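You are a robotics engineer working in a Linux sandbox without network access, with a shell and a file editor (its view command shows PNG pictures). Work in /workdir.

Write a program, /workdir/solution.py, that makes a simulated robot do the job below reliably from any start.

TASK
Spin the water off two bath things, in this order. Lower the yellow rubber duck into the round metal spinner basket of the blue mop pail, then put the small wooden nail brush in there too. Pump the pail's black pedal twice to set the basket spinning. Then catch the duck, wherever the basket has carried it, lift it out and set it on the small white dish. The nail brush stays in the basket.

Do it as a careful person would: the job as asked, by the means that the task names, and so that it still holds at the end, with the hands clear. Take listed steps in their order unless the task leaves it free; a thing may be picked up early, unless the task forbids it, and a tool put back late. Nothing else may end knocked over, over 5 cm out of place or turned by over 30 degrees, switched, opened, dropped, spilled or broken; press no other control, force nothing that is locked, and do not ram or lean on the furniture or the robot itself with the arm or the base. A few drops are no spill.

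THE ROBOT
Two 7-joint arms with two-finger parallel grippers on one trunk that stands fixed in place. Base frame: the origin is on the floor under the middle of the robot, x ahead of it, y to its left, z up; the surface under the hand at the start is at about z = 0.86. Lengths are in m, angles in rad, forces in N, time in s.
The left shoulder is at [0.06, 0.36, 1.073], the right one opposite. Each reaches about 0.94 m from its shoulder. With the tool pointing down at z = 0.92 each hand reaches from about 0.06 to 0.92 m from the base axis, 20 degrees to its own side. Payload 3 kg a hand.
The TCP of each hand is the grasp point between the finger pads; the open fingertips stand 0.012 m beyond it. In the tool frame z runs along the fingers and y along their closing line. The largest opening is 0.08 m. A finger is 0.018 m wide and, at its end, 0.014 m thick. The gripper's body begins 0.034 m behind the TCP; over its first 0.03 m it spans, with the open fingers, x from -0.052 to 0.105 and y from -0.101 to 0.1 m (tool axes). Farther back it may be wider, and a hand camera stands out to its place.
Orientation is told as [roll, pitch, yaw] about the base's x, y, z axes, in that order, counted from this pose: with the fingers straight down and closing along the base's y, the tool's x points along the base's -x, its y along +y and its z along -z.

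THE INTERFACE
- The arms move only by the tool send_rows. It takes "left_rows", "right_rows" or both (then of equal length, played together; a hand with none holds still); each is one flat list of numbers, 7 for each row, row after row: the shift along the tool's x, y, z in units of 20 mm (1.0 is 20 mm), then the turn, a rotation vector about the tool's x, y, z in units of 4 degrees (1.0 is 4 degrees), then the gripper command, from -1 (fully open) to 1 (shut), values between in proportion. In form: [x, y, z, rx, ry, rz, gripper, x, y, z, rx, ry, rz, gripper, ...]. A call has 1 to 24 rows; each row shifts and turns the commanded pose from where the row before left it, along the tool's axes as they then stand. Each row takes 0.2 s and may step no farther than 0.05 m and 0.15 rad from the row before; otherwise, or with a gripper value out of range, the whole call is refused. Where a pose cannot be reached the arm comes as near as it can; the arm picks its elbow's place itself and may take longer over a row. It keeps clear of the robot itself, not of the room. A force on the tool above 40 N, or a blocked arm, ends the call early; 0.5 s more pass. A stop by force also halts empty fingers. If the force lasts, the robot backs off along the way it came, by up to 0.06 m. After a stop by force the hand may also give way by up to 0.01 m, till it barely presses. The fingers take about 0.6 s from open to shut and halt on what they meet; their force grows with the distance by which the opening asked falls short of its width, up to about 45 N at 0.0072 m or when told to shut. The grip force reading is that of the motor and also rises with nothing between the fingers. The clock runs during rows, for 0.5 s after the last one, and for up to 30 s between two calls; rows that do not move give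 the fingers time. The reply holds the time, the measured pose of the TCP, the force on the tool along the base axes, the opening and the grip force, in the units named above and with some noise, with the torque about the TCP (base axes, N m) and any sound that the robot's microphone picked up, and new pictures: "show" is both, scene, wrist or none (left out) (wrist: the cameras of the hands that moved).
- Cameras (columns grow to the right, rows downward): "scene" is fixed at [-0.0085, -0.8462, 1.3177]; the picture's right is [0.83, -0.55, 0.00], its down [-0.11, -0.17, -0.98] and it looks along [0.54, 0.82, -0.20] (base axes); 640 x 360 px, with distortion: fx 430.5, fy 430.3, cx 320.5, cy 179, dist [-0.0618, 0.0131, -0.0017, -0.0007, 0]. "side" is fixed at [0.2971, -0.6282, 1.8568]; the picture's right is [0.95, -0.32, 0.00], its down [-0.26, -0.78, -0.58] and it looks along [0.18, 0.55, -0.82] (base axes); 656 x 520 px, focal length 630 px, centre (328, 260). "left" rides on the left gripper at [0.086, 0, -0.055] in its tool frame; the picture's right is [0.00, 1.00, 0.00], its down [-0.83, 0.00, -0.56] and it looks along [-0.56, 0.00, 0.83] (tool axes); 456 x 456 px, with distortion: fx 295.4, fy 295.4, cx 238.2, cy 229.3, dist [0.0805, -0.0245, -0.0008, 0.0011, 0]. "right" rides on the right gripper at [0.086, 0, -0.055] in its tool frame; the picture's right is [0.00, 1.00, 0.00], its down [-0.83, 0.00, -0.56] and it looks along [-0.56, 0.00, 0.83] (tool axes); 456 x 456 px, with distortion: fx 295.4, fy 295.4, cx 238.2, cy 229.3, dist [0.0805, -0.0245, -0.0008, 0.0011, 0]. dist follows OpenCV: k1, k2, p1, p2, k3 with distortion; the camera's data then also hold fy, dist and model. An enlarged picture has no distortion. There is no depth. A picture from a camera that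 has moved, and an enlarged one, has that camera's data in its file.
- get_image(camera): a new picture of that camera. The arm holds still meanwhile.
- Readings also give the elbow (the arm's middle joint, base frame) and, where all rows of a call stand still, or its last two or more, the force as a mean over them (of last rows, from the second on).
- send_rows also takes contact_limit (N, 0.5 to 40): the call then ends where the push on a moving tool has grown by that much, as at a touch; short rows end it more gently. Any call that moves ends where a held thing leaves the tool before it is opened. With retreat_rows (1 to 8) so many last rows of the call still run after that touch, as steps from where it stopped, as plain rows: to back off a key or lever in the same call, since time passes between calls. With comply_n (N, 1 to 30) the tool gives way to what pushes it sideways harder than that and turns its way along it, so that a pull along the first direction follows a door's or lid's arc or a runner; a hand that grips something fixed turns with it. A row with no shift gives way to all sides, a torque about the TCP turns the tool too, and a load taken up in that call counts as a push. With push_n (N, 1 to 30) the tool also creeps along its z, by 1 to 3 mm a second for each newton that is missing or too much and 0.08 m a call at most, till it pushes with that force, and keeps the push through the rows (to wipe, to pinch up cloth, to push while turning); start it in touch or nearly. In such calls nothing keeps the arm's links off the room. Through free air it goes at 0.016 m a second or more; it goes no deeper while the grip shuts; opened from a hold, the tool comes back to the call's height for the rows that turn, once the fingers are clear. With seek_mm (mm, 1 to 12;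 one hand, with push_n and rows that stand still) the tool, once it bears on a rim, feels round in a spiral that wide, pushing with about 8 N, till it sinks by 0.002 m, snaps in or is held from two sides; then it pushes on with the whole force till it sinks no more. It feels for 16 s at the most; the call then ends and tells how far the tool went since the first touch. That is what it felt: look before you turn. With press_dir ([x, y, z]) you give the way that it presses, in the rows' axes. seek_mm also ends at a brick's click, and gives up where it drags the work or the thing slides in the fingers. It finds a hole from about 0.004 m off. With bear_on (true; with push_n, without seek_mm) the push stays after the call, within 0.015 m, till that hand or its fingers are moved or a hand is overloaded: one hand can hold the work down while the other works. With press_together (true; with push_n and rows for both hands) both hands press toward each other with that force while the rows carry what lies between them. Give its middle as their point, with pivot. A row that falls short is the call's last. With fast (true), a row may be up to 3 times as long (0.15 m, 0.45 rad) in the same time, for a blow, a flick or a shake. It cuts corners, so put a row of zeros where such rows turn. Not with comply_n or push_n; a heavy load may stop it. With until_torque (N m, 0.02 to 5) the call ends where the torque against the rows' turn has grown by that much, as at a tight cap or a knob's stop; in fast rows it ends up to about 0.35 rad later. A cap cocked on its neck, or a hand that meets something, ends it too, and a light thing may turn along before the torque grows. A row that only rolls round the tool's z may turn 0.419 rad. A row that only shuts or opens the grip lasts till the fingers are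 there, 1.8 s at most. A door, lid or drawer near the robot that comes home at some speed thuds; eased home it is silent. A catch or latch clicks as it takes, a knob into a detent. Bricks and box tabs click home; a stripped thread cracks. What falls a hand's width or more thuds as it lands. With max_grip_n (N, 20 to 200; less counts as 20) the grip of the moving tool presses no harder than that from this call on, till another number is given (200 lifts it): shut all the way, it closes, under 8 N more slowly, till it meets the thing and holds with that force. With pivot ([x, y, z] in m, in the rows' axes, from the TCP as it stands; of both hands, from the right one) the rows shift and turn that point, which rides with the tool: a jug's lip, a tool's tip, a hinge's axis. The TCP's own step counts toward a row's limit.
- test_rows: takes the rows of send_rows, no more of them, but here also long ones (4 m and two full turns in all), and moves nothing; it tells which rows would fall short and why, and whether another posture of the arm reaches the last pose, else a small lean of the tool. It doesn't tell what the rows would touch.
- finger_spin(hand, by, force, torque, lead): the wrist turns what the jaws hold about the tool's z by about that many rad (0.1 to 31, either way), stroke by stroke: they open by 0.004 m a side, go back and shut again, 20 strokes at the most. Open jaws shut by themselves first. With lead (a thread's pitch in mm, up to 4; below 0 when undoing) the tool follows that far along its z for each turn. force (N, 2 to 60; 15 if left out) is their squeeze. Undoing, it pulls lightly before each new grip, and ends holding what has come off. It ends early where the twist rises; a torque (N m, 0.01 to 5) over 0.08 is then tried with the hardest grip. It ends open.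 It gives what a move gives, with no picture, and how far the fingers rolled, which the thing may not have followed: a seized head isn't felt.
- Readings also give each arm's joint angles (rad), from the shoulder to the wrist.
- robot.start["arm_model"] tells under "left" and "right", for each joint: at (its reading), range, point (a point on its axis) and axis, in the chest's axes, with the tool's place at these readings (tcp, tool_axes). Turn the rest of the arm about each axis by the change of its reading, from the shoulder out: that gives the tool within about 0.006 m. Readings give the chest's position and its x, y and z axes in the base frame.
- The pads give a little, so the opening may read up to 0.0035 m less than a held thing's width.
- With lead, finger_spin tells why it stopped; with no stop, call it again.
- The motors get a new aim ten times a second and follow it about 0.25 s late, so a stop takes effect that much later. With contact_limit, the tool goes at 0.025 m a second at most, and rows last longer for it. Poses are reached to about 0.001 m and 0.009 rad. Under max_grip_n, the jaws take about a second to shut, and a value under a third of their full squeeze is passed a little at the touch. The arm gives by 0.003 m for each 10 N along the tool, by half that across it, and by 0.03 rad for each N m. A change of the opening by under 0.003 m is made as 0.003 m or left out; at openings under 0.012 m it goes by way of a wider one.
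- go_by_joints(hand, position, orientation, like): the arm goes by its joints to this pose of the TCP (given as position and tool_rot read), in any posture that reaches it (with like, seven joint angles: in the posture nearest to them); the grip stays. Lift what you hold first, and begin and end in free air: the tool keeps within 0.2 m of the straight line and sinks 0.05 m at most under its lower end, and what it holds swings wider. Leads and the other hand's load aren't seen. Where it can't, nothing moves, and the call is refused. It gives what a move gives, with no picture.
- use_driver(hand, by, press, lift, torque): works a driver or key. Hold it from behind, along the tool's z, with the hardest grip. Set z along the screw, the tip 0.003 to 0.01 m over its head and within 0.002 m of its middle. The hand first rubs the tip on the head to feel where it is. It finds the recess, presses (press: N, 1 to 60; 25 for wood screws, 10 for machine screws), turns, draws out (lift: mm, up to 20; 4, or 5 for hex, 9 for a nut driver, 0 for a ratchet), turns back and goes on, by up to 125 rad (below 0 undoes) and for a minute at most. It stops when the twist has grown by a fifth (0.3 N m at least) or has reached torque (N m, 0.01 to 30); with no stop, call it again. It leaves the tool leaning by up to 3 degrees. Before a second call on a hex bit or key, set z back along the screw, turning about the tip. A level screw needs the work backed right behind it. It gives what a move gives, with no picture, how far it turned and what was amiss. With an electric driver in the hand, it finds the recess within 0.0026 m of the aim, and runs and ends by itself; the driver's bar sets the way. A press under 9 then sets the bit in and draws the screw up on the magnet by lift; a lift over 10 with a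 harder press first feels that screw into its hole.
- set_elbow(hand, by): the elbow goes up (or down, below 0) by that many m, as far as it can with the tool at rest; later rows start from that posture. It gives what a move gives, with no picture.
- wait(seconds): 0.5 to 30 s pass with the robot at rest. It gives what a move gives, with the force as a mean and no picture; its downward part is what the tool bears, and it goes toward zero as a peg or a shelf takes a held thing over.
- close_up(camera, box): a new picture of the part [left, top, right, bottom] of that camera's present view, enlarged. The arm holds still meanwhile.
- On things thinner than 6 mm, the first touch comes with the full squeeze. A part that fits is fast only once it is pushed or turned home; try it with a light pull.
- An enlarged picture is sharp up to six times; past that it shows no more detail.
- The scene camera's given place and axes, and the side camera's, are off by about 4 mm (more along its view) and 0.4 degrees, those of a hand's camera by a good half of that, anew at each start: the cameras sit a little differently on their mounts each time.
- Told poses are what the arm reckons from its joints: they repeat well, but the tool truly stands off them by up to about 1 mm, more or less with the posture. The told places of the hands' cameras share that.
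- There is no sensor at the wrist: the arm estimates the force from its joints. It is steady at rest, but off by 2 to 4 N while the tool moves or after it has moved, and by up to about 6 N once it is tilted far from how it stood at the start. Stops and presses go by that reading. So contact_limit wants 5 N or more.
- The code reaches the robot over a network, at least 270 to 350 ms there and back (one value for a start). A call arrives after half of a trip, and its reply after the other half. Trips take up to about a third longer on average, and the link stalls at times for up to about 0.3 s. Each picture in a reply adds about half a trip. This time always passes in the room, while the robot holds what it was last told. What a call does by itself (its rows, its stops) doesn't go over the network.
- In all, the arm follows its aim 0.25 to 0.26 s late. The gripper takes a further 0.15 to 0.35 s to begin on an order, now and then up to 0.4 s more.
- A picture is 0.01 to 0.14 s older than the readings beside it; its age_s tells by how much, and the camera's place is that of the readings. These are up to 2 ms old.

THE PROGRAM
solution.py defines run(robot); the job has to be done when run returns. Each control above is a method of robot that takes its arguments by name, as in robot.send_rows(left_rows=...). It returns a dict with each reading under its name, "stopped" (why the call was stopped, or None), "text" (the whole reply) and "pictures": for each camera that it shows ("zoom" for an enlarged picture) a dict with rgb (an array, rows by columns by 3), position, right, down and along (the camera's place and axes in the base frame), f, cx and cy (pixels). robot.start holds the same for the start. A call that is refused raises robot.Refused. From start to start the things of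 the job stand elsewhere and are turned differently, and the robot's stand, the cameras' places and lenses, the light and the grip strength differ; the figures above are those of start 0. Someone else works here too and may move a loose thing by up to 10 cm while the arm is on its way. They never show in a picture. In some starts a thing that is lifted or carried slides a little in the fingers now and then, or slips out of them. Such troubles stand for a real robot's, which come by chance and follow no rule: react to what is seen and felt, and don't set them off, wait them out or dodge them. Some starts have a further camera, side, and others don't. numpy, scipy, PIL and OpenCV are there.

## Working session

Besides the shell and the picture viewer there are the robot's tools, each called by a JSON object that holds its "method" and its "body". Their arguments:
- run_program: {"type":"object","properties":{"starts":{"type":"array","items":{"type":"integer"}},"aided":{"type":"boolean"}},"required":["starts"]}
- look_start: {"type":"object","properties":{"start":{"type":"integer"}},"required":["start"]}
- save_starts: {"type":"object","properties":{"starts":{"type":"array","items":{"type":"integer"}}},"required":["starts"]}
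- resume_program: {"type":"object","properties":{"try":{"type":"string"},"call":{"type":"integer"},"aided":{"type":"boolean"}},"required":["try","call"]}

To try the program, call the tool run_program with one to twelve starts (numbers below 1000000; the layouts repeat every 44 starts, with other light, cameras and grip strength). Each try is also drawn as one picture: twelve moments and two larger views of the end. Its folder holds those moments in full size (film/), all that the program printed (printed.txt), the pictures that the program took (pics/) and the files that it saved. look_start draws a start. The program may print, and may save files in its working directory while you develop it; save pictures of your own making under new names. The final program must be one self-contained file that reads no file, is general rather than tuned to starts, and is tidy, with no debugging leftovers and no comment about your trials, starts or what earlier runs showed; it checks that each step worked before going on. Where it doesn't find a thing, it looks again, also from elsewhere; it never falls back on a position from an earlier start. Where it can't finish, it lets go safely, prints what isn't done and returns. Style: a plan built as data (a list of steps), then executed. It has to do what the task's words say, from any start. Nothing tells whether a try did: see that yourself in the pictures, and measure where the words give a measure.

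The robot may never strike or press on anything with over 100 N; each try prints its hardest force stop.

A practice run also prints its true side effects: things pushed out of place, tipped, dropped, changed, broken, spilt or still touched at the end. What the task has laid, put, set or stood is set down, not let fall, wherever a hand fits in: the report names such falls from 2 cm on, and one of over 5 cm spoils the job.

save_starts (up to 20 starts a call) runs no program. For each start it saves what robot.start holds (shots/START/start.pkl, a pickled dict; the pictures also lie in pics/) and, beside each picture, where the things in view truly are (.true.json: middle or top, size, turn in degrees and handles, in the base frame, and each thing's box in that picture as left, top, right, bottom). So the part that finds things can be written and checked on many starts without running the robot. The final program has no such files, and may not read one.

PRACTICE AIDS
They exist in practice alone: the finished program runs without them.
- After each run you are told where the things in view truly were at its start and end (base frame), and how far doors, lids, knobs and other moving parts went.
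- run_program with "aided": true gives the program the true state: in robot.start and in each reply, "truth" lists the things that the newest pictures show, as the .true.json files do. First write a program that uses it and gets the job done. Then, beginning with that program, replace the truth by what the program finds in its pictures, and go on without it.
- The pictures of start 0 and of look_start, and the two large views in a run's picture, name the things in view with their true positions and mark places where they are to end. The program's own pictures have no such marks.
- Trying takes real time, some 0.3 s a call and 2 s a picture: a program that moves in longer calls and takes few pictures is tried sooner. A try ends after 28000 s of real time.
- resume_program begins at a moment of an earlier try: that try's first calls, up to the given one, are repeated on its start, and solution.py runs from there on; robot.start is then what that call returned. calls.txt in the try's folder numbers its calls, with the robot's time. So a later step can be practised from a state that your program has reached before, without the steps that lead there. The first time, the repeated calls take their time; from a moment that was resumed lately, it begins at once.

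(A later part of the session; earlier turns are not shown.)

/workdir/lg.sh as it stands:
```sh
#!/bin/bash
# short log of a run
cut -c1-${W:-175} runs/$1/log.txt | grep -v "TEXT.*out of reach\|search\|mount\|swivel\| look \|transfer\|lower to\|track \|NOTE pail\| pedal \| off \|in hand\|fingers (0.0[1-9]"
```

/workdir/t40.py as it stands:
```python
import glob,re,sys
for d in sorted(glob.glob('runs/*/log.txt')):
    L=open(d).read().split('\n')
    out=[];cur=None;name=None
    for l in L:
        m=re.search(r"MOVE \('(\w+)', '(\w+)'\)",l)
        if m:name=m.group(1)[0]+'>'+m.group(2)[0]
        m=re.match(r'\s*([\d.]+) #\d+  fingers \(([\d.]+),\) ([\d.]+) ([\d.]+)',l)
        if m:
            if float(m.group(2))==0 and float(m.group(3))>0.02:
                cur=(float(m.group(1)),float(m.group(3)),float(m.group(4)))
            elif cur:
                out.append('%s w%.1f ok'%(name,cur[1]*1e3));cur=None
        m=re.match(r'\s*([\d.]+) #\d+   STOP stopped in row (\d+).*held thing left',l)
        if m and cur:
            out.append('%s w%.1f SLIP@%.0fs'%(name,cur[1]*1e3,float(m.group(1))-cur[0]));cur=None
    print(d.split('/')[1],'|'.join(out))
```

```bash
cd /workdir && W=190 ./lg.sh 029_start54 | sed -n '1,60p' | grep -v "^done"; echo; W=190 ./lg.sh 029_start55; python3 t40.py | grep ^029; python3 t41.py 029
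```

```text
  42.8 #10 NOTE dish (0.463 0.385 0.860) yaw 1 up 1.00 ERR 1.5 -1.0 score 0.59 edge 0 0.139
  54.0 #12 NOTE brush (0.604 -0.009 0.877) yaw -8 up 1.00 ERR 1.6 -0.3 0.0 yaw 1 tilt 0 score 0.82 edge 0 0.139
  66.6 #14 NOTE duck (0.599 0.123 0.860) yaw -179 up 1.00 ERR 1.1 -0.3 -0.5 yaw 2 tilt 0 score 0.62 edge 0 0.139
  66.6 #14 MOVE ('duck', 'pail') left c0.1 (0.583 0.122 0.917) head 1 lean 0.00 span 0.49 tw 1.2 op 0.071 aside None held [-0.016 -0.     0.057] 4.4s
lower the duck into the basket: the duck is no longer where it was; trying again
 116.1 #25 NOTE duck (0.583 0.171 0.860) yaw 175 up 1.00 ERR 0.3 0.3 -0.5 yaw 1 tilt 0 score 0.53 edge 0 0.139
 116.1 #25 MOVE ('duck', 'pail') left c0.1 (0.567 0.173 0.917) head -5 lean 0.00 span 0.46 tw 1.1 op 0.071 aside None held [-0.016 -0.     0.057] 0.4s
 140.6 #30  fingers (0.0,) 0.0418 20.0
 142.8 #31  setting left c0.8 (0.505 -0.223 1.036) head -135 lean 0.00 span 0.67 tw -0.7 op 0.058 aside None thing [-0.035 -0.035  0.118]
 142.8 #31  haul 16:d0.17,r0.25,z0.96 17:d0.12,r0.02,z1.19 0.0s
 151.7 #33  setting left c0.6 (0.505 -0.223 1.036) head -135 lean 0.00 span 0.67 tw -0.7 op 0.058 aside None thing [-0.035 -0.035  0.118]
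 151.7 #33  haul 4:d0.12,r0.02,z1.19 0.0s
 175.9 #42 NOTE duck (0.493 -0.234 0.978) yaw 42 up 1.00 ERR 0.3 -0.1 -0.5 yaw -2 tilt 0 score 0.55 edge 0 0.140
 185.2 #44 NOTE brush (0.604 -0.008 0.877) yaw -9 up 1.00 ERR 1.8 0.7 -0.0 yaw 0 tilt 0 score 0.49 edge 0 0.140
 185.2 #44 MOVE ('brush', 'pail') right c2.6 (0.579 -0.004 0.893) head 126 lean 0.45 span 0.55 tw 0.7 op 0.080 aside None held [ 0.015 -0.007  0.025] 0.9s
 225.2 #52  fingers (0.0,) 0.0359 24.1
 227.5 #53  setting right c2.7 (0.523 -0.165 1.038) head 120 lean 0.00 span 0.45 tw 0.9 op 0.052 aside None thing [0.004 0.023 0.154]
 227.5 #53  haul 5:d0.17,r0.28,z0.94 18:d0.14,r0.02,z1.19 0.0s
 234.3 #55  setting right c2.7 (0.523 -0.165 1.038) head 120 lean 0.00 span 0.45 tw 0.9 op 0.052 aside None thing [0.003 0.023 0.154]
 234.3 #55  haul 4:d0.14,r0.02,z1.19 0.0s
 258.0 #64 NOTE brush (0.549 -0.196 0.995) yaw 131 up 1.00 ERR 1.6 -0.1 0.0 yaw -0 tilt 0 score 0.60 edge 0 0.140
 258.0 #64 NOTE duck (0.493 -0.233 0.978) yaw 41 up 1.00 ERR 0.4 0.1 -0.5 yaw -2 tilt 0 score 0.59 edge 0 0.140
 258.0 #64 NOTE brush (0.549 -0.196 0.995) yaw 131 up 1.00 ERR 1.5 -0.2 0.0 yaw 0 tilt 0 score 0.60 edge 0 0.140
 270.0 #66 PRESS right c1.4 (0.530 -0.451 0.982) head 90 lean 0.30 span 0.42 tw 1.0 op 0.000
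 308.9 #80 NOTE duck (0.555 -0.252 0.978) yaw 119 up 1.00 ERR 1.2 -0.6 -0.5 yaw -0 tilt 0 score 0.57 edge 0 0.140
 308.9 #80 NOTE brush (0.577 -0.178 0.995) yaw 55 up 1.00 ERR 0.1 -0.5 0.0 yaw 0 tilt 0 score 0.55 edge 0 0.140
 308.9 #80 NOTE duck (0.555 -0.252 0.978) yaw 122 up 1.00 ERR 1.0 -0.7 -0.5 yaw 3 tilt 0 score 0.56 edge 0 0.140
 308.9 #80 MOVE ('duck', 'dish') left c0.8 (0.546 -0.237 1.035) head -58 lean 0.15 span 0.67 tw 0.6 op 0.071 aside None held [-0.008 -0.     0.059] 0.6s
 337.0 #86  fingers (0.0,) 0.0416 18.6
 339.2 #87  setting left c0.5 (0.475 0.397 0.921) head -135 lean 0.15 span 0.36 tw -1.7 op 0.057 aside None thing [-0.     0.     0.004]
 339.2 #87  haul 22:d0.17,r0.31,z0.97 20:d0.09,r0.60,z0.97 0.0s
 344.5 #88   STOP stopped in row 21 (left hand): the held thing left the tool; the commanded pose is now the measured one
 344.5 #88   TEXT heard: thud
set the duck on the dish: stopped in row 21 (left hand): the held thing left the tool; the commanded pose is now the measured one; trying again
 347.1 #89   TEXT heard: thud, thud
stopped: the duck was not found
not done: set the duck on the dish
not done: leave the brush in the basket
 410.9 #105 END cpu 42 spin 3689.0

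  44.2 #12 NOTE dish (0.769 0.489 0.860) yaw 0 up 1.00 ERR 1.6 -1.7 score 0.62 edge 0 0.150
  54.7 #14 NOTE brush (0.765 0.106 0.877) yaw -1 up 1.00 ERR 0.5 -1.4 -0.0 yaw 1 tilt 0 score 0.77 edge 0 0.150
done: find the things
  65.9 #16 NOTE duck (0.755 0.223 0.860) yaw -23 up 1.00 ERR 0.6 -1.4 -0.5 yaw -1 tilt 0 score 0.71 edge 0 0.150
  65.9 #16 MOVE ('duck', 'pail') left c0.3 (0.769 0.217 0.917) head 157 lean 0.15 span 0.61 tw -2.6 op 0.071 aside None held [-0.024  0.     0.054] 3.6s
  93.7 #21  fingers (0.0,) 0.0421 16.4
  96.2 #22  setting left c1.5 (0.700 -0.085 1.036) head 150 lean 0.15 span 0.68 tw -2.3 op 0.058 aside None thing [-0.043  0.025  0.119]
  96.2 #22  haul 4:d0.16,r0.24,z0.96 16:d0.13,r0.02,z1.19 0.0s
 102.5 #24  setting left c1.6 (0.700 -0.085 1.036) head 150 lean 0.15 span 0.68 tw -2.3 op 0.058 aside None thing [-0.043  0.025  0.118]
 102.5 #24  haul 4:d0.13,r0.02,z1.19 0.0s
 123.6 #33 NOTE duck (0.689 -0.074 0.978) yaw -35 up 1.00 ERR 1.8 1.8 -0.5 yaw -5 tilt 0 score 0.37 edge 0 0.149
done: lower the duck into the basket
 135.6 #36 NOTE brush (0.766 0.106 0.877) yaw 179 up 1.00 ERR 0.9 -0.7 -0.0 yaw 1 tilt 0 score 0.84 edge 0 0.149
 135.6 #36 MOVE ('brush', 'pail') right c4.2 (0.741 0.107 0.893) head 134 lean 0.47 span 0.70 tw 0.8 op 0.080 aside None held [ 0.015 -0.007  0.025] 2.1s
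 175.3 #44  fingers (0.0,) 0.0356 24.8
 177.3 #45  setting right c4.3 (0.761 -0.084 1.038) head 45 lean 0.00 span 0.69 tw -0.4 op 0.052 aside None thing [0.022 0.003 0.154]
 177.3 #45  haul 2:d0.16,r0.21,z0.94 22:d0.17,r0.02,z1.19 0.0s
 184.5 #47  setting right c4.1 (0.761 -0.084 1.038) head 45 lean 0.00 span 0.69 tw -0.4 op 0.052 aside None thing [0.022 0.003 0.153]
 184.5 #47  haul 4:d0.17,r0.02,z1.19 0.0s
 208.4 #56 NOTE brush (0.735 -0.109 0.995) yaw -137 up 1.00 ERR 0.9 0.5 -0.0 yaw 0 tilt 0 score 0.28 edge 0 0.149
done: put the brush into the basket
 208.4 #56 NOTE duck (0.691 -0.068 0.978) yaw -30 up 1.00 ERR 0.8 -0.2 -0.5 yaw -1 tilt 0 score 0.42 edge 0 0.149
 208.4 #56 NOTE brush (0.735 -0.109 0.995) yaw -137 up 1.00 ERR 0.8 0.6 -0.0 yaw 0 tilt 0 score 0.27 edge 0 0.149
 221.2 #58 PRESS right c1.0 (0.729 -0.352 0.982) head 90 lean 0.30 span 0.59 tw 0.8 op 0.000
 268.0 #75 NOTE duck (0.681 -0.133 0.978) yaw 48 up 1.00 ERR -0.9 -0.5 -0.5 yaw -1 tilt 0 score 0.46 edge 0 0.148
 268.0 #75 NOTE brush (0.741 -0.099 0.995) yaw -57 up 1.00 ERR 0.9 -1.5 -0.0 yaw -1 tilt 0 score 0.42 edge 0 0.148
 268.0 #75 NOTE duck (0.681 -0.134 0.978) yaw 48 up 1.00 ERR -0.9 -0.5 -0.5 yaw -1 tilt 0 score 0.44 edge 0 0.148
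 268.0 #75 MOVE ('duck', 'dish') right c0.9 (0.692 -0.121 1.035) head -147 lean 0.15 span 0.64 tw 2.6 op 0.071 aside left held [-0.007  0.004  0.059] 2.5s
 298.6 #81  fingers (0.0,) 0.0421 16.4
 300.8 #82  setting right c1.7 (0.671 0.155 0.917) head 45 lean 0.15 span 0.68 tw -0.7 op 0.058 aside left thing [-0.089 -0.319  0.   ]
 300.8 #82  haul 41:d0.10,r0.28,z0.96 1:d0.09,r0.27,z0.96 0.0s
 312.2 #85  setting right c1.1 (0.670 0.183 0.917) head 45 lean 0.30 span 0.67 tw -0.7 op 0.058 aside left thing [-0.086 -0.287  0.001]
 312.2 #85  haul 3:d0.09,r0.29,z0.96 0.0s
 332.1 #94 NOTE duck (0.679 0.198 0.860) yaw -120 up 1.00 ERR -0.8 -2.3 -0.5 yaw 0 tilt 0 score 0.81 edge 0 0.148
 332.1 #94 MOVE ('duck', 'dish') left c0.0 (0.671 0.184 0.917) head -105 lean 0.00 span 0.55 tw -0.8 op 0.071 aside None held [0.016 0.004 0.057] 0.2s
 365.4 #101  fingers (0.0,) 0.0421 16.2
 367.4 #102  setting left c0.1 (0.769 0.472 0.921) head -75 lean 0.00 span 0.63 tw -0.7 op 0.058 aside None thing [-0.     0.     0.004]
 367.4 #102  haul 9:d0.19,r0.57,z0.97 0.0s
 370.5 #103  setting left c0.1 (0.769 0.472 0.921) head -75 lean 0.00 span 0.63 tw -0.7 op 0.058 aside None thing [-0.     0.     0.004]
 370.5 #103  haul 2:d0.19,r0.57,z0.97 0.0s
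 391.7 #112 NOTE duck (0.768 0.490 0.864) yaw -91 up 1.00 ERR -0.2 -0.7 -0.5 yaw 0 tilt 0 score 0.58 edge 0 0.148
done: set the duck on the dish
 399.8 #114 NOTE brush (0.740 -0.098 0.995) yaw -53 up 1.00 ERR -0.4 0.2 0.0 yaw -0 tilt 0 score 0.53 edge 0 0.148
done: leave the brush in the basket
done: take the hands away
 414.2 #117 END cpu 45 spin 3675.5
029_start46 d>p w42.1 ok|b>p w35.5 ok|d>d w41.6 ok
029_start48 d>p w47.3 ok|d>p w42.0 ok|b>p w35.5 ok|d>d w41.8 SLIP@8s|d>d w46.3 ok
029_start49 d>p w42.1 SLIP@4s|d>p w42.2 SLIP@2s|d>p w42.0 ok|b>p w35.4 ok|d>d w46.7 ok
029_start51 d>p w42.0 ok|b>p w36.7 ok|d>d w42.0 ok
029_start54 d>p w41.8 ok|b>p w35.9 ok|d>d w41.6 SLIP@8s
029_start55 d>p w42.1 ok|b>p w35.6 ok|d>d w42.1 ok|d>d w42.1 ok
029_start56 d>p w41.6 ok|b>p w35.3 ok|d>d w41.9 ok
029_start58 d>p w42.0 ok|b>p w36.6 ok|d>d w42.0 ok
029_start46   duck r0.050 askew   -2 brush r0.023 at  134 ang 107 | duck r0.056 askew    7 brush r0.051 at   88 ang 177 | cost 0.8
029_start48   duck r0.049 askew    0 brush r0.041 at  177 ang 167 | duck r0.055 askew    3 brush r0.056 at -175 ang 168 | cost 0.6
029_start49   duck r0.049 askew   -3 brush r0.047 at -143 ang 128 | duck r0.057 askew   -3 brush r0.077 at -138 ang  88 | cost 2.8
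029_start51   duck r0.049 askew    2 brush r0.030 at  161 ang 118 | duck r0.056 askew    7 brush r0.050 at  146 ang 147 | cost 0.7
029_start54   duck r0.050 askew   -1 brush r0.019 at  150 ang 119 | duck r0.058 askew    6 brush r0.052 at   89 ang  30 | cost 0.8
029_start55   duck r0.050 askew   10 brush r0.011 at  164 ang  99 | duck r0.057 askew   13 brush r0.013 at  154 ang 114 | cost 0.9
029_start56   duck r0.049 askew  -13 brush r0.031 at  169 ang 135 | duck r0.057 askew    3 brush r0.051 at  148 ang 169 | cost 1.0
029_start58   duck r0.044 askew   -1 brush r0.028 at -164 ang  97 | duck r0.057 askew   22 brush r0.071 at -160 ang  87 | cost 0.8
```

```bash
cd /workdir && sed -n '84,92p' runs/029_start54/calls.txt | cut -c1-400; grep -n -A3 "held thing left" runs/029_start{48,49,54}/log.txt runs/028_start3/log.txt runs/026_start29/log.txt runs/027_start0/log.txt | grep "off\|STOP\|TEXT" | cut -c1-230
```

```text
84 328.6 s send_rows
85 332.9 s send_rows
86 337.0 s send_rows
87 339.2 s send_rows
88 344.5 s send_rows
89 347.1 s send_rows
90 349.0 s send_rows
91 350.8 s send_rows
92 355.3 s send_rows
runs/029_start48/log.txt:182: 380.9 #97   STOP stopped in row 22 (left hand): the held thing left the tool; the commanded pose is now the measured one
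runs/029_start49/log.txt:46: 112.7 #27   STOP stopped in row 4 (left hand): the held thing left the tool; the commanded pose is now the measured one
runs/029_start49/log.txt-47- 112.7 #27   off left [ 8.4 -4.6  0.1] 0.052 span 0.535 tw -1.97 [0.459, 0.449, -0.234, 1.92, -0.106, 0.333, -2.728] [1.0, 2.0, -0.1]
runs/029_start49/log.txt:64: 156.9 #38   STOP stopped in row 6 (left hand): the held thing left the tool; the commanded pose is now the measured one
runs/029_start54/log.txt:170: 344.5 #88   STOP stopped in row 21 (left hand): the held thing left the tool; the commanded pose is now the measured one
runs/029_start54/log.txt-171- 344.5 #88   TEXT heard: thud
runs/029_start54/log.txt-172- 344.5 #88   off left [-0.9  5.3 61.2] 0.003 span 0.445 tw 0.63 [0.264, -0.003, 0.188, 2.243, 0.031, 0.731, -0.178] [-4.0, 0.1, -0.6]
runs/029_start54/log.txt-174- 347.1 #89   TEXT heard: thud, thud
runs/028_start3/log.txt:69: 140.7 #31   STOP stopped in row 6 (left hand): the held thing left the tool; the commanded pose is now the measured one
runs/028_start3/log.txt-70- 140.7 #31   TEXT heard: thud
runs/028_start3/log.txt-71- 140.7 #31   off left [ 35.3 266.1 -37. ] 0.412 span 0.701 tw -2.22 [-0.255, 0.562, 0.836, 1.29, -0.464, 1.314, -2.806] [-1.1, 0.0, 1.7]
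runs/028_start3/log.txt:97: 186.2 #43   STOP stopped in row 5 (left hand): the held thing left the tool; the commanded pose is now the measured one
runs/028_start3/log.txt:233: 426.7 #111   STOP stopped in row 18 (right hand): the held thing left the tool; the commanded pose is now the measured one
runs/028_start3/log.txt-234- 426.7 #111   TEXT heard: thud
runs/028_start3/log.txt-235- 426.7 #111   off right [ -0.6  12.7 126.4] 0.075 span 0.689 tw -1.19 [0.634, 0.822, 0.012, 0.89, -0.14, 1.08, 0.454] [0.1, 1.6, 1.0]
runs/026_start29/log.txt:71: 112.9 #25   STOP stopped in row 5 (left hand): the held thing left the tool; the commanded pose is now the measured one
runs/026_start29/log.txt:227: 387.6 #108   STOP stopped in row 5 (left hand): the held thing left the tool; the commanded pose is now the measured one
runs/026_start29/log.txt-228- 387.6 #108   off left [ 264.4 -255.2  215.6] 0.675 span 0.379 tw 1.30 [0.002, 0.08, -0.119, 1.667, 0.014, 1.395, 0.504] [1.4, -0.4, 0.5]
runs/027_start0/log.txt:93: 235.4 #55   STOP stopped in row 14 (right hand): the held thing left the tool; the commanded pose is now the measured one
runs/027_start0/log.txt-94- 235.4 #55   off right [-12.1   8.8  -0.3] 0.298 span 0.583 tw -0.60 [0.909, 0.499, -0.202, 1.717, 0.176, 0.96, -0.574] [-0.3, 0.0, 0.2]
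runs/027_start0/log.txt:113: 283.7 #67   STOP stopped in row 1 (left hand): the held thing left the tool; the commanded pose is now the measured one
runs/027_start0/log.txt:146: 366.8 #86   STOP stopped in row 6 (left hand): the held thing left the tool; the commanded pose is now the measured one
runs/027_start0/log.txt:166: 411.6 #97   STOP stopped in row 3 (left hand): the held thing left the tool; the commanded pose is now the measured one
runs/027_start0/log.txt-167- 411.6 #97   off left [-96.4  51.    0.1] 2.228 span 0.506 tw 2.15 [0.447, -0.042, 0.086, 2.515, 0.447, 0.59, -1.241] [-1.4, -0.1, -1.6]
runs/027_start0/log.txt:230: 550.5 #136   STOP stopped in row 3 (left hand): the held thing left the tool; the commanded pose is now the measured one
runs/027_start0/log.txt:316: 741.5 #194   STOP stopped in row 3 (left hand): the held thing left the tool; the commanded pose is now the measured one
```

```bash
cd /workdir && for r in 029_start48 029_start49; do W=170 ./lg.sh $r | grep -B3 -A4 "STOP.*held thing" | grep -v "^lower\|^set the"; echo; done; ls runs/ | wc -l; ls runs/0[012]*/log.txt | head -3
```

```text
 373.1 #95  fingers (0.0,) 0.0418 17.5
 375.2 #96  setting left c0.1 (0.703 0.482 0.922) head -75 lean 0.00 span 0.57 tw -0.7 op 0.058 aside None thing [0.    0.    0.004]
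 375.2 #96  haul 22:d0.16,r0.31,z0.97 8:d0.18,r0.53,z0.97 0.0s
 380.9 #97   STOP stopped in row 22 (left hand): the held thing left the tool; the commanded pose is now the measured one
 392.0 #101 NOTE duck (0.751 0.284 0.860) yaw -68 up 1.00 ERR 0.4 0.7 -0.5 yaw 1 tilt 0 score 0.58 edge 0 0.159
 392.0 #101 MOVE ('duck', 'dish') left c0.2 (0.756 0.266 0.917) head -23 lean 0.00 span 0.62 tw 0.5 op 0.077 aside None held [0.011 0.014 0.057] 0.3s
 416.1 #106  fingers (0.0,) 0.0463 16.8

 108.3 #25  fingers (0.0,) 0.0421 17.3
 110.6 #26  setting left c2.7 (0.764 -0.108 1.043) head 165 lean 0.45 span 0.69 tw -2.0 op 0.058 aside None thing [ 0.04  -0.011  0.123]
 110.6 #26  haul 4:d0.16,r0.30,z0.96 18:d0.17,r0.02,z1.19 0.0s
 112.7 #27   STOP stopped in row 4 (left hand): the held thing left the tool; the commanded pose is now the measured one
 129.3 #32 NOTE duck (0.773 0.196 0.860) yaw 123 up 1.00 ERR 1.8 0.3 -0.5 yaw 1 tilt 0 score 0.59 edge 0 0.151
 129.3 #32 MOVE ('duck', 'pail') left c0.2 (0.764 0.209 0.917) head -57 lean 0.15 span 0.66 tw 0.0 op 0.071 aside None held [-0.024  0.     0.054] 0.3s
 155.0 #37  fingers (0.0,) 0.0422 17.9
 156.9 #38   STOP stopped in row 6 (left hand): the held thing left the tool; the commanded pose is now the measured one
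 175.0 #43 NOTE duck (0.761 0.224 0.860) yaw 129 up 1.00 ERR 0.8 1.7 -0.5 yaw -1 tilt 0 score 0.61 edge 0 0.151
 175.0 #43 MOVE ('duck', 'pail') left c0.2 (0.751 0.236 0.917) head -51 lean 0.15 span 0.64 tw 0.1 op 0.071 aside None held [-0.024  0.     0.054] 0.4s

59
runs/026_start13/log.txt
runs/026_start29/log.txt
runs/026_start35/log.txt
```

```bash
cd /workdir && for d in runs/0[01]* runs/02[0-5]*; do echo "$d $(grep -o 'GRIP_FORCE = .*' $d/solution.py | head -1) $(grep -o 'max_grip_n=[^,)]*' $d/solution.py | sort -u | tr '\n' ' ') slips: $(grep -c 'STOP.*held thing' $d/printed.txt) grips: $(grep -c 'fingers (0.0,)' $d/printed.txt)"; done | cut -c1-170
```

```text
runs/004_start1   slips: 0 grips: 0
runs/005_start1  max_grip_n=20 max_grip_n=25  slips: 0 grips: 0
runs/006_start0  max_grip_n=20 max_grip_n=25  slips: 0 grips: 0
runs/007_start0  max_grip_n=30  slips: 0 grips: 0
runs/008_start0  max_grip_n=20  slips: 0 grips: 0
runs/008_start21  max_grip_n=20  slips: 0 grips: 0
runs/008_start27  max_grip_n=20  slips: 0 grips: 0
runs/008_start37  max_grip_n=20  slips: 0 grips: 0
runs/009_start1  max_grip_n=20  slips: 0 grips: 0
runs/009_start37  max_grip_n=20  slips: 0 grips: 0
runs/010_start0   slips: 0 grips: 0
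runs/011_start0   slips: 0 grips: 0
runs/012_start44  max_grip_n=20 max_grip_n=25  slips: 0 grips: 0
runs/013_start44  max_grip_n=20 max_grip_n=25  slips: 0 grips: 0
runs/014_start38  max_grip_n=20 max_grip_n=25  slips: 0 grips: 0
runs/015_start28  max_grip_n=20  slips: 0 grips: 0
runs/016_start0 GRIP_FORCE = {"duck": 20, "brush": 25} max_grip_n=self.GRIP_FORCE[name]  slips: 0 grips: 0
runs/017_start0 GRIP_FORCE = {"duck": 20, "brush": 25} max_grip_n=self.GRIP_FORCE[name]  slips: 0 grips: 0
runs/018_start0 GRIP_FORCE = {"duck": 20, "brush": 25} max_grip_n=self.GRIP_FORCE[name]  slips: 0 grips: 3
runs/019_start3 GRIP_FORCE = {"duck": 20, "brush": 25} max_grip_n=self.GRIP_FORCE[name]  slips: 0 grips: 2
runs/019_start6 GRIP_FORCE = {"duck": 20, "brush": 25} max_grip_n=self.GRIP_FORCE[name]  slips: 0 grips: 0
runs/020_start17 GRIP_FORCE = {"duck": 20, "brush": 25} max_grip_n=self.GRIP_FORCE[name]  slips: 0 grips: 0
runs/020_start23 GRIP_FORCE = {"duck": 20, "brush": 25} max_grip_n=self.GRIP_FORCE[name]  slips: 1 grips: 3
runs/020_start3 GRIP_FORCE = {"duck": 20, "brush": 25} max_grip_n=self.GRIP_FORCE[name]  slips: 2 grips: 4
runs/020_start6 GRIP_FORCE = {"duck": 20, "brush": 25} max_grip_n=self.GRIP_FORCE[name]  slips: 0 grips: 1
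runs/021_start0 GRIP_FORCE = {"duck": 20, "brush": 25} max_grip_n=self.GRIP_FORCE[name]  slips: 0 grips: 0
runs/022_start17 GRIP_FORCE = {"duck": 20, "brush": 25} max_grip_n=self.GRIP_FORCE[name]  slips: 0 grips: 0
runs/023_start17 GRIP_FORCE = {"duck": 20, "brush": 25} max_grip_n=self.GRIP_FORCE[name]  slips: 0 grips: 3
runs/023_start23 GRIP_FORCE = {"duck": 20, "brush": 25} max_grip_n=self.GRIP_FORCE[name]  slips: 3 grips: 5
runs/023_start3 GRIP_FORCE = {"duck": 20, "brush": 25} max_grip_n=self.GRIP_FORCE[name]  slips: 1 grips: 1
runs/023_start6 GRIP_FORCE = {"duck": 20, "brush": 25} max_grip_n=self.GRIP_FORCE[name]  slips: 0 grips: 3
runs/024_start23 GRIP_FORCE = {"duck": 20, "brush": 25} max_grip_n=FORCE max_grip_n=self.GRIP_FORCE[name]  slips: 0 grips: 0
runs/025_start18 GRIP_FORCE = {"duck": 20, "brush": 25} max_grip_n=self.GRIP_FORCE[name]  slips: 0 grips: 3
runs/025_start23 GRIP_FORCE = {"duck": 20, "brush": 25} max_grip_n=self.GRIP_FORCE[name]  slips: 1 grips: 14
runs/025_start29 GRIP_FORCE = {"duck": 20, "brush": 25} max_grip_n=self.GRIP_FORCE[name]  slips: 1 grips: 4
runs/025_start3 GRIP_FORCE = {"duck": 20, "brush": 25} max_grip_n=self.GRIP_FORCE[name]  slips: 1 grips: 1
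```

```bash
cd /workdir && diff runs/024_start23/solution.py runs/023_start23/solution.py | head -70; cat runs/024_start23/printed.txt | head -40 | cut -c1-200; cat exp_tail.py | head -50
```

```text
1508d1507
< DEPTHS=[0.016];FORCE=25
1510,1513c1509,1587
< def truth(rep,name):
<     tr=rep.get('truth');tr=tr['things'] if isinstance(tr,dict) else tr
<     for x in tr or []:
<         if x['name']==name and 'yaw' in x:return x
---
> 
> # ======== debug tail
> import time as _time, functools as _ft
> _T={'t':0.0,'truth':{},'calls':0}
> _NAMES={'duck':('rubber duck','yaw'),'brush':('nail brush','yaw'),'dish':('tablet dish','yaw'),'pail':('mop spinner basket','top'),'pedal':('mop pail pedal','pivot'),'spin':('mop spinner basket','now')}
> def _p(*a): print('%6.1f #%d'%(_T['t'],_T['calls']),*a)
> def _take(rep):
>     if 't' in rep:_T['t']=rep['t']
>     tr=rep.get('truth')
>     if tr:
>         tr=tr['things'] if isinstance(tr,dict) else tr
>         for k,(n,f) in _NAMES.items():
>             for x in tr:
>                 if x['name']==n and f in x:_T['truth'][k]=x
> def _err(shape,pose):
>     if pose is None:return 'none'
>     name=[k for k,v in SHAPES.items() if v is shape][0]
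>     o=origin(pose);yaw=np.degrees(bearing(axis(pose,0)))
>     s='%s (%.3f %.3f %.3f) yaw %.0f up %.2f'%(name,*o,yaw,pose[2,2])
>     x=_T['truth'].get(name)
>     if x:
>         if name=='pedal':s+=' ERR yaw %.1f'%np.degrees(wrap(np.radians(yaw)-bearing(np.array(x['axis']))+np.pi/2))
>         else:
>             c=np.array(x['top' if name=='pail' else 'centre'])
>             me=placed(pose,np.array([[0,0,0.0375 if name=='duck' else 0]]))[0]
>             s+=' ERR %.1f %.1f'%tuple((me-c)[:2]*1e3)
>             if name in GRIPS:
>                 m=360 if name=='duck' else 180
>                 s+=' %.1f yaw %.0f tilt %s'%((me-c)[2]*1e3,(yaw-x['yaw']+m/2)%m-m/2,x['tilt'])
>     return s
> def _wrap(cls,name,after):
>     f=getattr(cls,name)
>     @_ft.wraps(f)
>     def g(self,*a,**k):
>         t0=_time.process_time();r=f(self,*a,**k);after(self,a,k,r,_time.process_time()-t0);return r
>     setattr(cls,name,g)
> def _desc(c):
>     if c is None or c.arm is None:return 'None'
>     a=c.arm
>     return '%s c%.1f (%.3f %.3f %.3f) head %.0f lean %.2f span %.2f tw %.1f op %.3f'%(a.side,c.cost,*origin(c.tool),np.degrees(bearing(-axis(c.tool,0))),np.arccos(min(1,-c.tool[2,2])),a.span(c.tool),a.twist(c.tool),c.opening)
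> _wrap(Scene,'search',lambda s,a,k,r,dt:_p(' search %.2f'%r.score,_err(SHAPES[a[0]],r.pose),'%d views %.1fs'%(len(a[1]),dt)))
> _wrap(Scene,'track',lambda s,a,k,r,dt:_p(' track %.2f'%r.score,_err(SHAPES[a[0]],r.pose)))
> _wrap(Scene,'track_in_hand',lambda s,a,k,r,dt:_p(' in hand %.2f'%r.score,_err(SHAPES[a[0]],r.pose),'held',origin(np.linalg.inv(a[1])@r.pose).round(4)))
> _wrap(Scene,'search_pedal',lambda s,a,k,r,dt:_p(' pedal %.2f'%r.score,_err(PEDAL,r.pose)))
> _wrap(Scene,'note',lambda s,a,k,r,dt:_p('NOTE',_err(SHAPES[a[0]],a[1]),'score %.2f'%s.contrast(SHAPES[a[0]],a[1],[v for _,v in _T['job'].fresh[-2:]])[0],'edge %.0f %.3f'%(np.degrees(bearing(s.counter.inward)),s.counter.depth(s.spot('pail')))))
> _wrap(Planner,'outlook',lambda s,a,k,r,dt:_p(' look',a[0].round(2),_desc(r)))
> _wrap(Planner,'next_move',lambda s,a,k,r,dt:_p('MOVE',a,_desc(r[0]),'aside',r[1],'held',origin(r[0].held).round(3),'%.1fs'%dt))
> _wrap(Planner,'pedal_press',lambda s,a,k,r,dt:_p('PRESS',_desc(r)))
> _wrap(Job,'choose_setting',lambda s,a,k,r,dt:_p(' setting',_desc(r),'aside',s.aside,'thing',(origin(r.thing)-s.scene.spot(a[0])).round(3)))
> _wrap(Job,'lower',lambda s,a,k,r,dt:_p(' lower to %.3f left %.4f'%(a[1],origin(s.arm.pose)[2]-origin(a[0])[2]-a[1])))
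> _wrap(Planner,'transfer',lambda s,a,k,r,dt:_p('  transfer',a,k.get('aside',''),'%.1f'%r[0],_desc(r[1]),'>',_desc(r[2])))
> _wrap(Camera,'calibrate',lambda s,a,k,r,dt:_p('  mount',(origin(s.mount)*1e3).round(1),(Rotation.from_matrix(s.mount[:3,:3]).as_rotvec()*1e3).round(1),len(s.matches),sum(len(m[1]) for m in s.matches),'%.1fs'%dt) if s.matches else 0)
> _wrap(Arm,'set_fingers',lambda s,a,k,r,dt:_p(' fingers',a,s.width,s.reply[s.side+'_grip_force']))
> class _Robot:
>     def __init__(s,r):s._r=r;s.start=r.start;s.Refused=r.Refused;_take(r.start)
>     def __getattr__(s,n):
>         f=getattr(s._r,n)
>         def g(**k):
>             _T['calls']+=1;r=f(**k);_take(r)
>             if r.get('stopped'):_p('  STOP',r['stopped'][:110])
>             for l in r['text'].split('\n'):
>                 if l and not l.startswith(('taken','stops so','t:','left_','right_','chest','left joints allow','right joints allow','stopped')):_p('  TEXT',l[:200])
0 depth 0.016 w 0.0353 f 21 | lift [-24.8   0.7  16.7] tilt 0 w 0.0353 | carry [-24.7   1.4  16.6] tilt 0 w 0.0353
1 depth 0.016 w 0.0356 f 21 | lift [-26.    0.8  16.5] tilt 0 w 0.0356 | carry [-25.7   0.9  17.9] tilt 2 w 0.0353
2 depth 0.016 w 0.0353 f 22 | lift [-24.5   1.5  15.8] tilt 1 w 0.0353 | carry [-24.6   1.5  16.3] tilt 0 w 0.0353
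3 depth 0.016 w 0.0356 f 22 | lift [-25.4   0.5  16.1] tilt 0 w 0.0356 | carry [-25.    1.   16.2] tilt 0 w 0.0356
4 depth 0.016 w 0.0353 f 21 | lift [-26.    0.9  16.2] tilt 0 w 0.0353 | carry [-24.2   1.4  22.2] tilt 9 w 0.0353
5 depth 0.016 w 0.0353 f 22 | lift [-24.9   0.6  15.5] tilt 0 w 0.0353 | carry [-24.3   1.4  15.9] tilt 0 w 0.0353
6 depth 0.016 w 0.0353 f 27 | lift [-25.9   1.1  16.2] tilt 0 w 0.0353 | carry [-26.    0.8  15.8] tilt 0 w 0.0353
7 depth 0.016 w 0.0353 f 22 | lift [-24.6   0.6  16.2] tilt 1 w 0.0353 | carry [-24.3   0.7  17.1] tilt 2 w 0.0353
8 depth 0.016 w 0.0353 f 27 | lift [-26.7   0.4  15.3] tilt 0 w 0.0353 | carry [-26.7   1.3  15.5] tilt 0 w 0.0353
9 depth 0.016 w 0.0356 f 21 | lift [-20.4  -1.1  56.3] tilt 0 w 0.0274 SLIP stopped in row 6 (le t 197.2
10 depth 0.016 w 0.0353 f 26 | lift [-23.6   0.5  18. ] tilt 4 w 0.0353 | carry [-24.3   0.6  18.1] tilt 5 w 0.0353
11 depth 0.016 w 0.0353 f 22 | lift [-25.4   0.7  16. ] tilt 1 w 0.0353 | carry [-25.4   0.3  15.5] tilt 0 w 0.0353

def truth(rep,name):
    tr=rep.get('truth');tr=tr['things'] if isinstance(tr,dict) else tr
    for x in tr or []:
        if x['name']==name and 'yaw' in x:return x
def run(robot):
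    name='nail brush'
    arm=Arm(robot,'left');other=Arm(robot,'right');other.park()
    x=truth(robot.start,name)
    for k in range(12):
        depth=DEPTHS[k%len(DEPTHS)]
        c=np.array(x['centre']);yaw=np.radians(x['yaw']);yaw=wrap(2*yaw)/2
        for _ in range(2):
            c=np.array(x['centre']);yaw=wrap(2*np.radians(x['yaw']))/2
            tool=moved_to(tool_pose(yaw),c-0.025*axis(turn(UP,yaw),0)+UP*depth)
            arm.opening=0.06
            arm.follow(arm.route(shift(UP*0.06)@tool),rest=1,show='wrist');x=truth(arm.reply,name) or x
            if length(np.array(x['centre'])-c)<0.003:break
        arm.follow([tool],speed=0.06,rest=1)
        arm.set_fingers(0.0,max_grip_n=FORCE)
        s='%d depth %.3f w %.4f f %.0f'%(k,depth,arm.width,arm.reply['left_grip_force'])
        ok=True
        for label,poses,sp in (('lift',[shift(UP*0.04)@tool],0.04),('carry',[shift(np.array([0.08,0.1,0.05]))@tool,shift(np.array([0.1,-0.0,0.05]))@tool,shift(np.array([0.08,0.1,0.05]))@tool,shift(UP*0.04)@tool],0.15)):
            ok=arm.follow(poses,speed=sp,rest=1,show='wrist');x=truth(arm.reply,name) or x
            s+=' | %s %s tilt %s w %.4f'%(label,(origin(np.linalg.inv(arm.pose)@shift(np.array(x['centre'])))*1e3).round(1),x['tilt'],arm.width)
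            if not ok:s+=' SLIP '+arm.reply['stopped'][:20]+' t %.1f'%arm.reply['t'];break
        print(s)
        if ok:arm.follow([shift(UP*0.001)@tool],speed=0.05,rest=1)
        arm.set_fingers(0.06)
        arm.follow([shift(UP*0.08)@arm.pose],rest=1,show='wrist');x=truth(arm.reply,name) or x
        if x['centre'][2]<0.8 or x['tilt']>20:print('lost',x);break
```

```bash
cd /workdir && sed -i 's/GRIP_FORCE = {"duck": 20, "brush": 25}/GRIP_FORCE = {"duck": 200, "brush": 200}/' solution.py && grep -n "GRIP_FORCE" solution.py
```

```text
1239:    GRIP_FORCE = {"duck": 200, "brush": 200}
1405:        self.arm.set_fingers(0.0, max_grip_n=self.GRIP_FORCE[name])
```

{"method": "run_program", "body": {"starts": [3,49,54], "aided": true}}

```text
start 3: the program ran to its end; ended at 181 s after 40 calls; force stops 0; side effects: rubber duck on the floor; picture: runs/030_start3/film.png
truly, at the start (base frame, m): rubber duck middle [0.73, 0.174, 0.898], turned -90.0 degrees; mop spinner basket top [0.73, -0.15, 0.978], turned 1.0 degrees; nail brush middle [0.634, 0.257, 0.877], turned 47.0 degrees; mop pail pedal middle [0.73, -0.367, 0.956], turned to -0.0 degrees (shut 0.0, open 42.0); tablet dish middle [0.731, 0.41, 0.867], turned -71.0 degrees; mop spinner basket middle [0.73, -0.15, 1.001], turned to 1.3 degrees (shut 0.0, open 360.0)
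truly, at the end (base frame, m): rubber duck middle [-0.451, 0.701, 0.038], turned 52.0 degrees; mop spinner basket top [0.73, -0.15, 0.978], turned 1.0 degrees; nail brush middle [0.634, 0.257, 0.877], turned 47.0 degrees; mop pail pedal middle [0.73, -0.367, 0.956], turned to -0.0 degrees (shut 0.0, open 42.0); tablet dish middle [0.731, 0.41, 0.867], turned -71.0 degrees
truly, parts that move: mop pail pedal turns from 0 (shut) to 42 (open) degrees: -0 at the start, -0 to -0 on the way, -0 at the end; mop spinner basket turns from 0 (shut) to 360 (open) degrees: 1.3 at the start, 1.3 to 1.3 on the way, 1.3 at the end; toothbrush button slides from 0 (shut) to 4 (open) mm: -0 at the start, -0 to -0 on the way, -0 at the end; brush washer switch slides from 0 (shut) to 14 (open) mm: 0 at the start, 0 to 0 on the way, 0 at the end; steriliser start button slides from 0 (shut) to 4 (open) mm: -0 at the start, -0 to -0 on the way, -0 at the end; nail polish drawer slides from 0 (shut) to 370 (open) mm: 0 at the start, 0 to 0 on the way, 0 at the end; ultrasonic start button slides from 0 (shut) to 4 (open) mm: -0 at the start, -0 to -0 on the way, -0 at the end; monday lid turns from 0 (shut) to 110 (open) degrees: -0 at the start, -0 to -0 on the way, -0 at the end
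lower the duck into the basket: stopped in row 11 (left hand): the hel
stopped: the duck was not found
not done: lower the duck into the basket
not done: put the brush into the basket
not done: pump the pedal twice and let the basket spin
not done: set the duck on the dish
not done: leave the brush in the basket

start 49: the program ran to its end; ended at 380 s after 103 calls; force stops 0; side effects: none; picture: runs/030_start49/film.png
truly, at the start (base frame, m): rubber duck middle [0.818, 0.155, 0.898], turned 167.0 degrees; mop spinner basket top [0.73, -0.1, 0.978], turned 1.0 degrees; nail brush middle [0.639, 0.338, 0.877], turned -160.0 degrees; mop pail pedal middle [0.73, -0.317, 0.956], turned to -0.0 degrees (shut 0.0, open 42.0); tablet dish middle [0.731, 0.521, 0.867], turned 162.0 degrees
truly, at the end (base frame, m): rubber duck middle [0.733, 0.526, 0.902], turned -139.0 degrees; mop spinner basket top [0.73, -0.1, 0.978], turned 95.0 degrees; nail brush middle [0.729, -0.153, 0.995], turned -111.0 degrees; mop pail pedal middle [0.73, -0.317, 0.956], turned to -0.0 degrees (shut 0.0, open 42.0); tablet dish middle [0.731, 0.521, 0.867], turned 162.0 degrees; rings box drawer middle [0.33, -0.997, 1.451], slid to 0.0 (shut 0.0, open 0.125)
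truly, parts that move: mop pail pedal turns from 0 (shut) to 42 (open) degrees: -0 at the start, -0 to 42 on the way, -0 at the end; mop spinner basket turns from 0 (shut) to 360 (open) degrees: 1.3 at the start, -0.2 to 3694.4 on the way, 3694.4 at the end; brush washer switch slides from 0 (shut) to 14 (open) mm: 0 at the start, 0 to 0 on the way, 0 at the end; toothbrush button slides from 0 (shut) to 4 (open) mm: -0 at the start, -0 to -0 on the way, -0 at the end; steriliser start button slides from 0 (shut) to 4 (open) mm: -0 at the start, -0 to -0 on the way, -0 at the end; charger contact bridge turns from 0 (shut) to 115 (open) degrees: 115 at the start, 115 to 115 on the way, 115 at the end; nail polish drawer slides from 0 (shut) to 370 (open) mm: 0 at the start, 0 to 0 on the way, 0 at the end; brush washer disc turns from 0 (shut) to 360 (open) degrees: -0 at the start, -0 to -0 on the way, -0 at the end

start 54: the program ran to its end; ended at 432 s after 113 calls; force stops 0; side effects: none; picture: runs/030_start54/film.png
truly, at the start (base frame, m): rubber duck middle [0.598, 0.123, 0.898], turned 179.0 degrees; mop spinner basket top [0.53, -0.2, 0.978], turned 1.0 degrees; nail brush middle [0.602, -0.009, 0.877], turned 171.0 degrees; mop pail pedal middle [0.53, -0.417, 0.956], turned to -0.0 degrees (shut 0.0, open 42.0); tablet dish middle [0.462, 0.386, 0.867], turned 105.0 degrees; mop spinner basket middle [0.53, -0.2, 1.001], turned to 1.3 degrees (shut 0.0, open 360.0)
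truly, at the end (base frame, m): rubber duck middle [0.462, 0.385, 0.902], turned 29.0 degrees; mop spinner basket top [0.53, -0.2, 0.978], turned 137.0 degrees; nail brush middle [0.537, -0.15, 0.995], turned -79.0 degrees; mop pail pedal middle [0.531, -0.417, 0.956], turned to -0.0 degrees (shut 0.0, open 42.0); tablet dish middle [0.462, 0.386, 0.867], turned 105.0 degrees; cleaning tablet middle [0.48, 0.6, 0.863], turned -90.0 degrees; cleaning tablet middle [0.48, 0.54, 0.863], turned -90.0 degrees; water jug middle [0.555, 0.77, 0.93], turned 180.0 degrees
truly, parts that move: mop pail pedal turns from 0 (shut) to 42 (open) degrees: -0 at the start, -0 to 40.6 on the way, -0 at the end; mop spinner basket turns from 0 (shut) to 360 (open) degrees: 1.3 at the start, -0.1 to 3736.8 on the way, 3736.6 at the end; toothbrush button slides from 0 (shut) to 4 (open) mm: -0 at the start, -0 to -0 on the way, -0 at the end; brush washer switch slides from 0 (shut) to 14 (open) mm: 0 at the start, 0 to 0 on the way, 0 at the end; steriliser start button slides from 0 (shut) to 4 (open) mm: -0 at the start, -0 to -0 on the way, -0 at the end; charger contact bridge turns from 0 (shut) to 115 (open) degrees: 115 at the start, 115 to 115 on the way, 115 at the end; nail polish drawer slides from 0 (shut) to 370 (open) mm: 0 at the start, 0 to 0 on the way, 0 at the end; steriliser lid turns from 0 (shut) to 100 (open) degrees: -0 at the start, -0 to -0 on the way, -0 at the end
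lower the duck into the basket: the duck is no longer where it was; tr
set the duck on the dish: stopped in row 16 (left hand): the held thin
```

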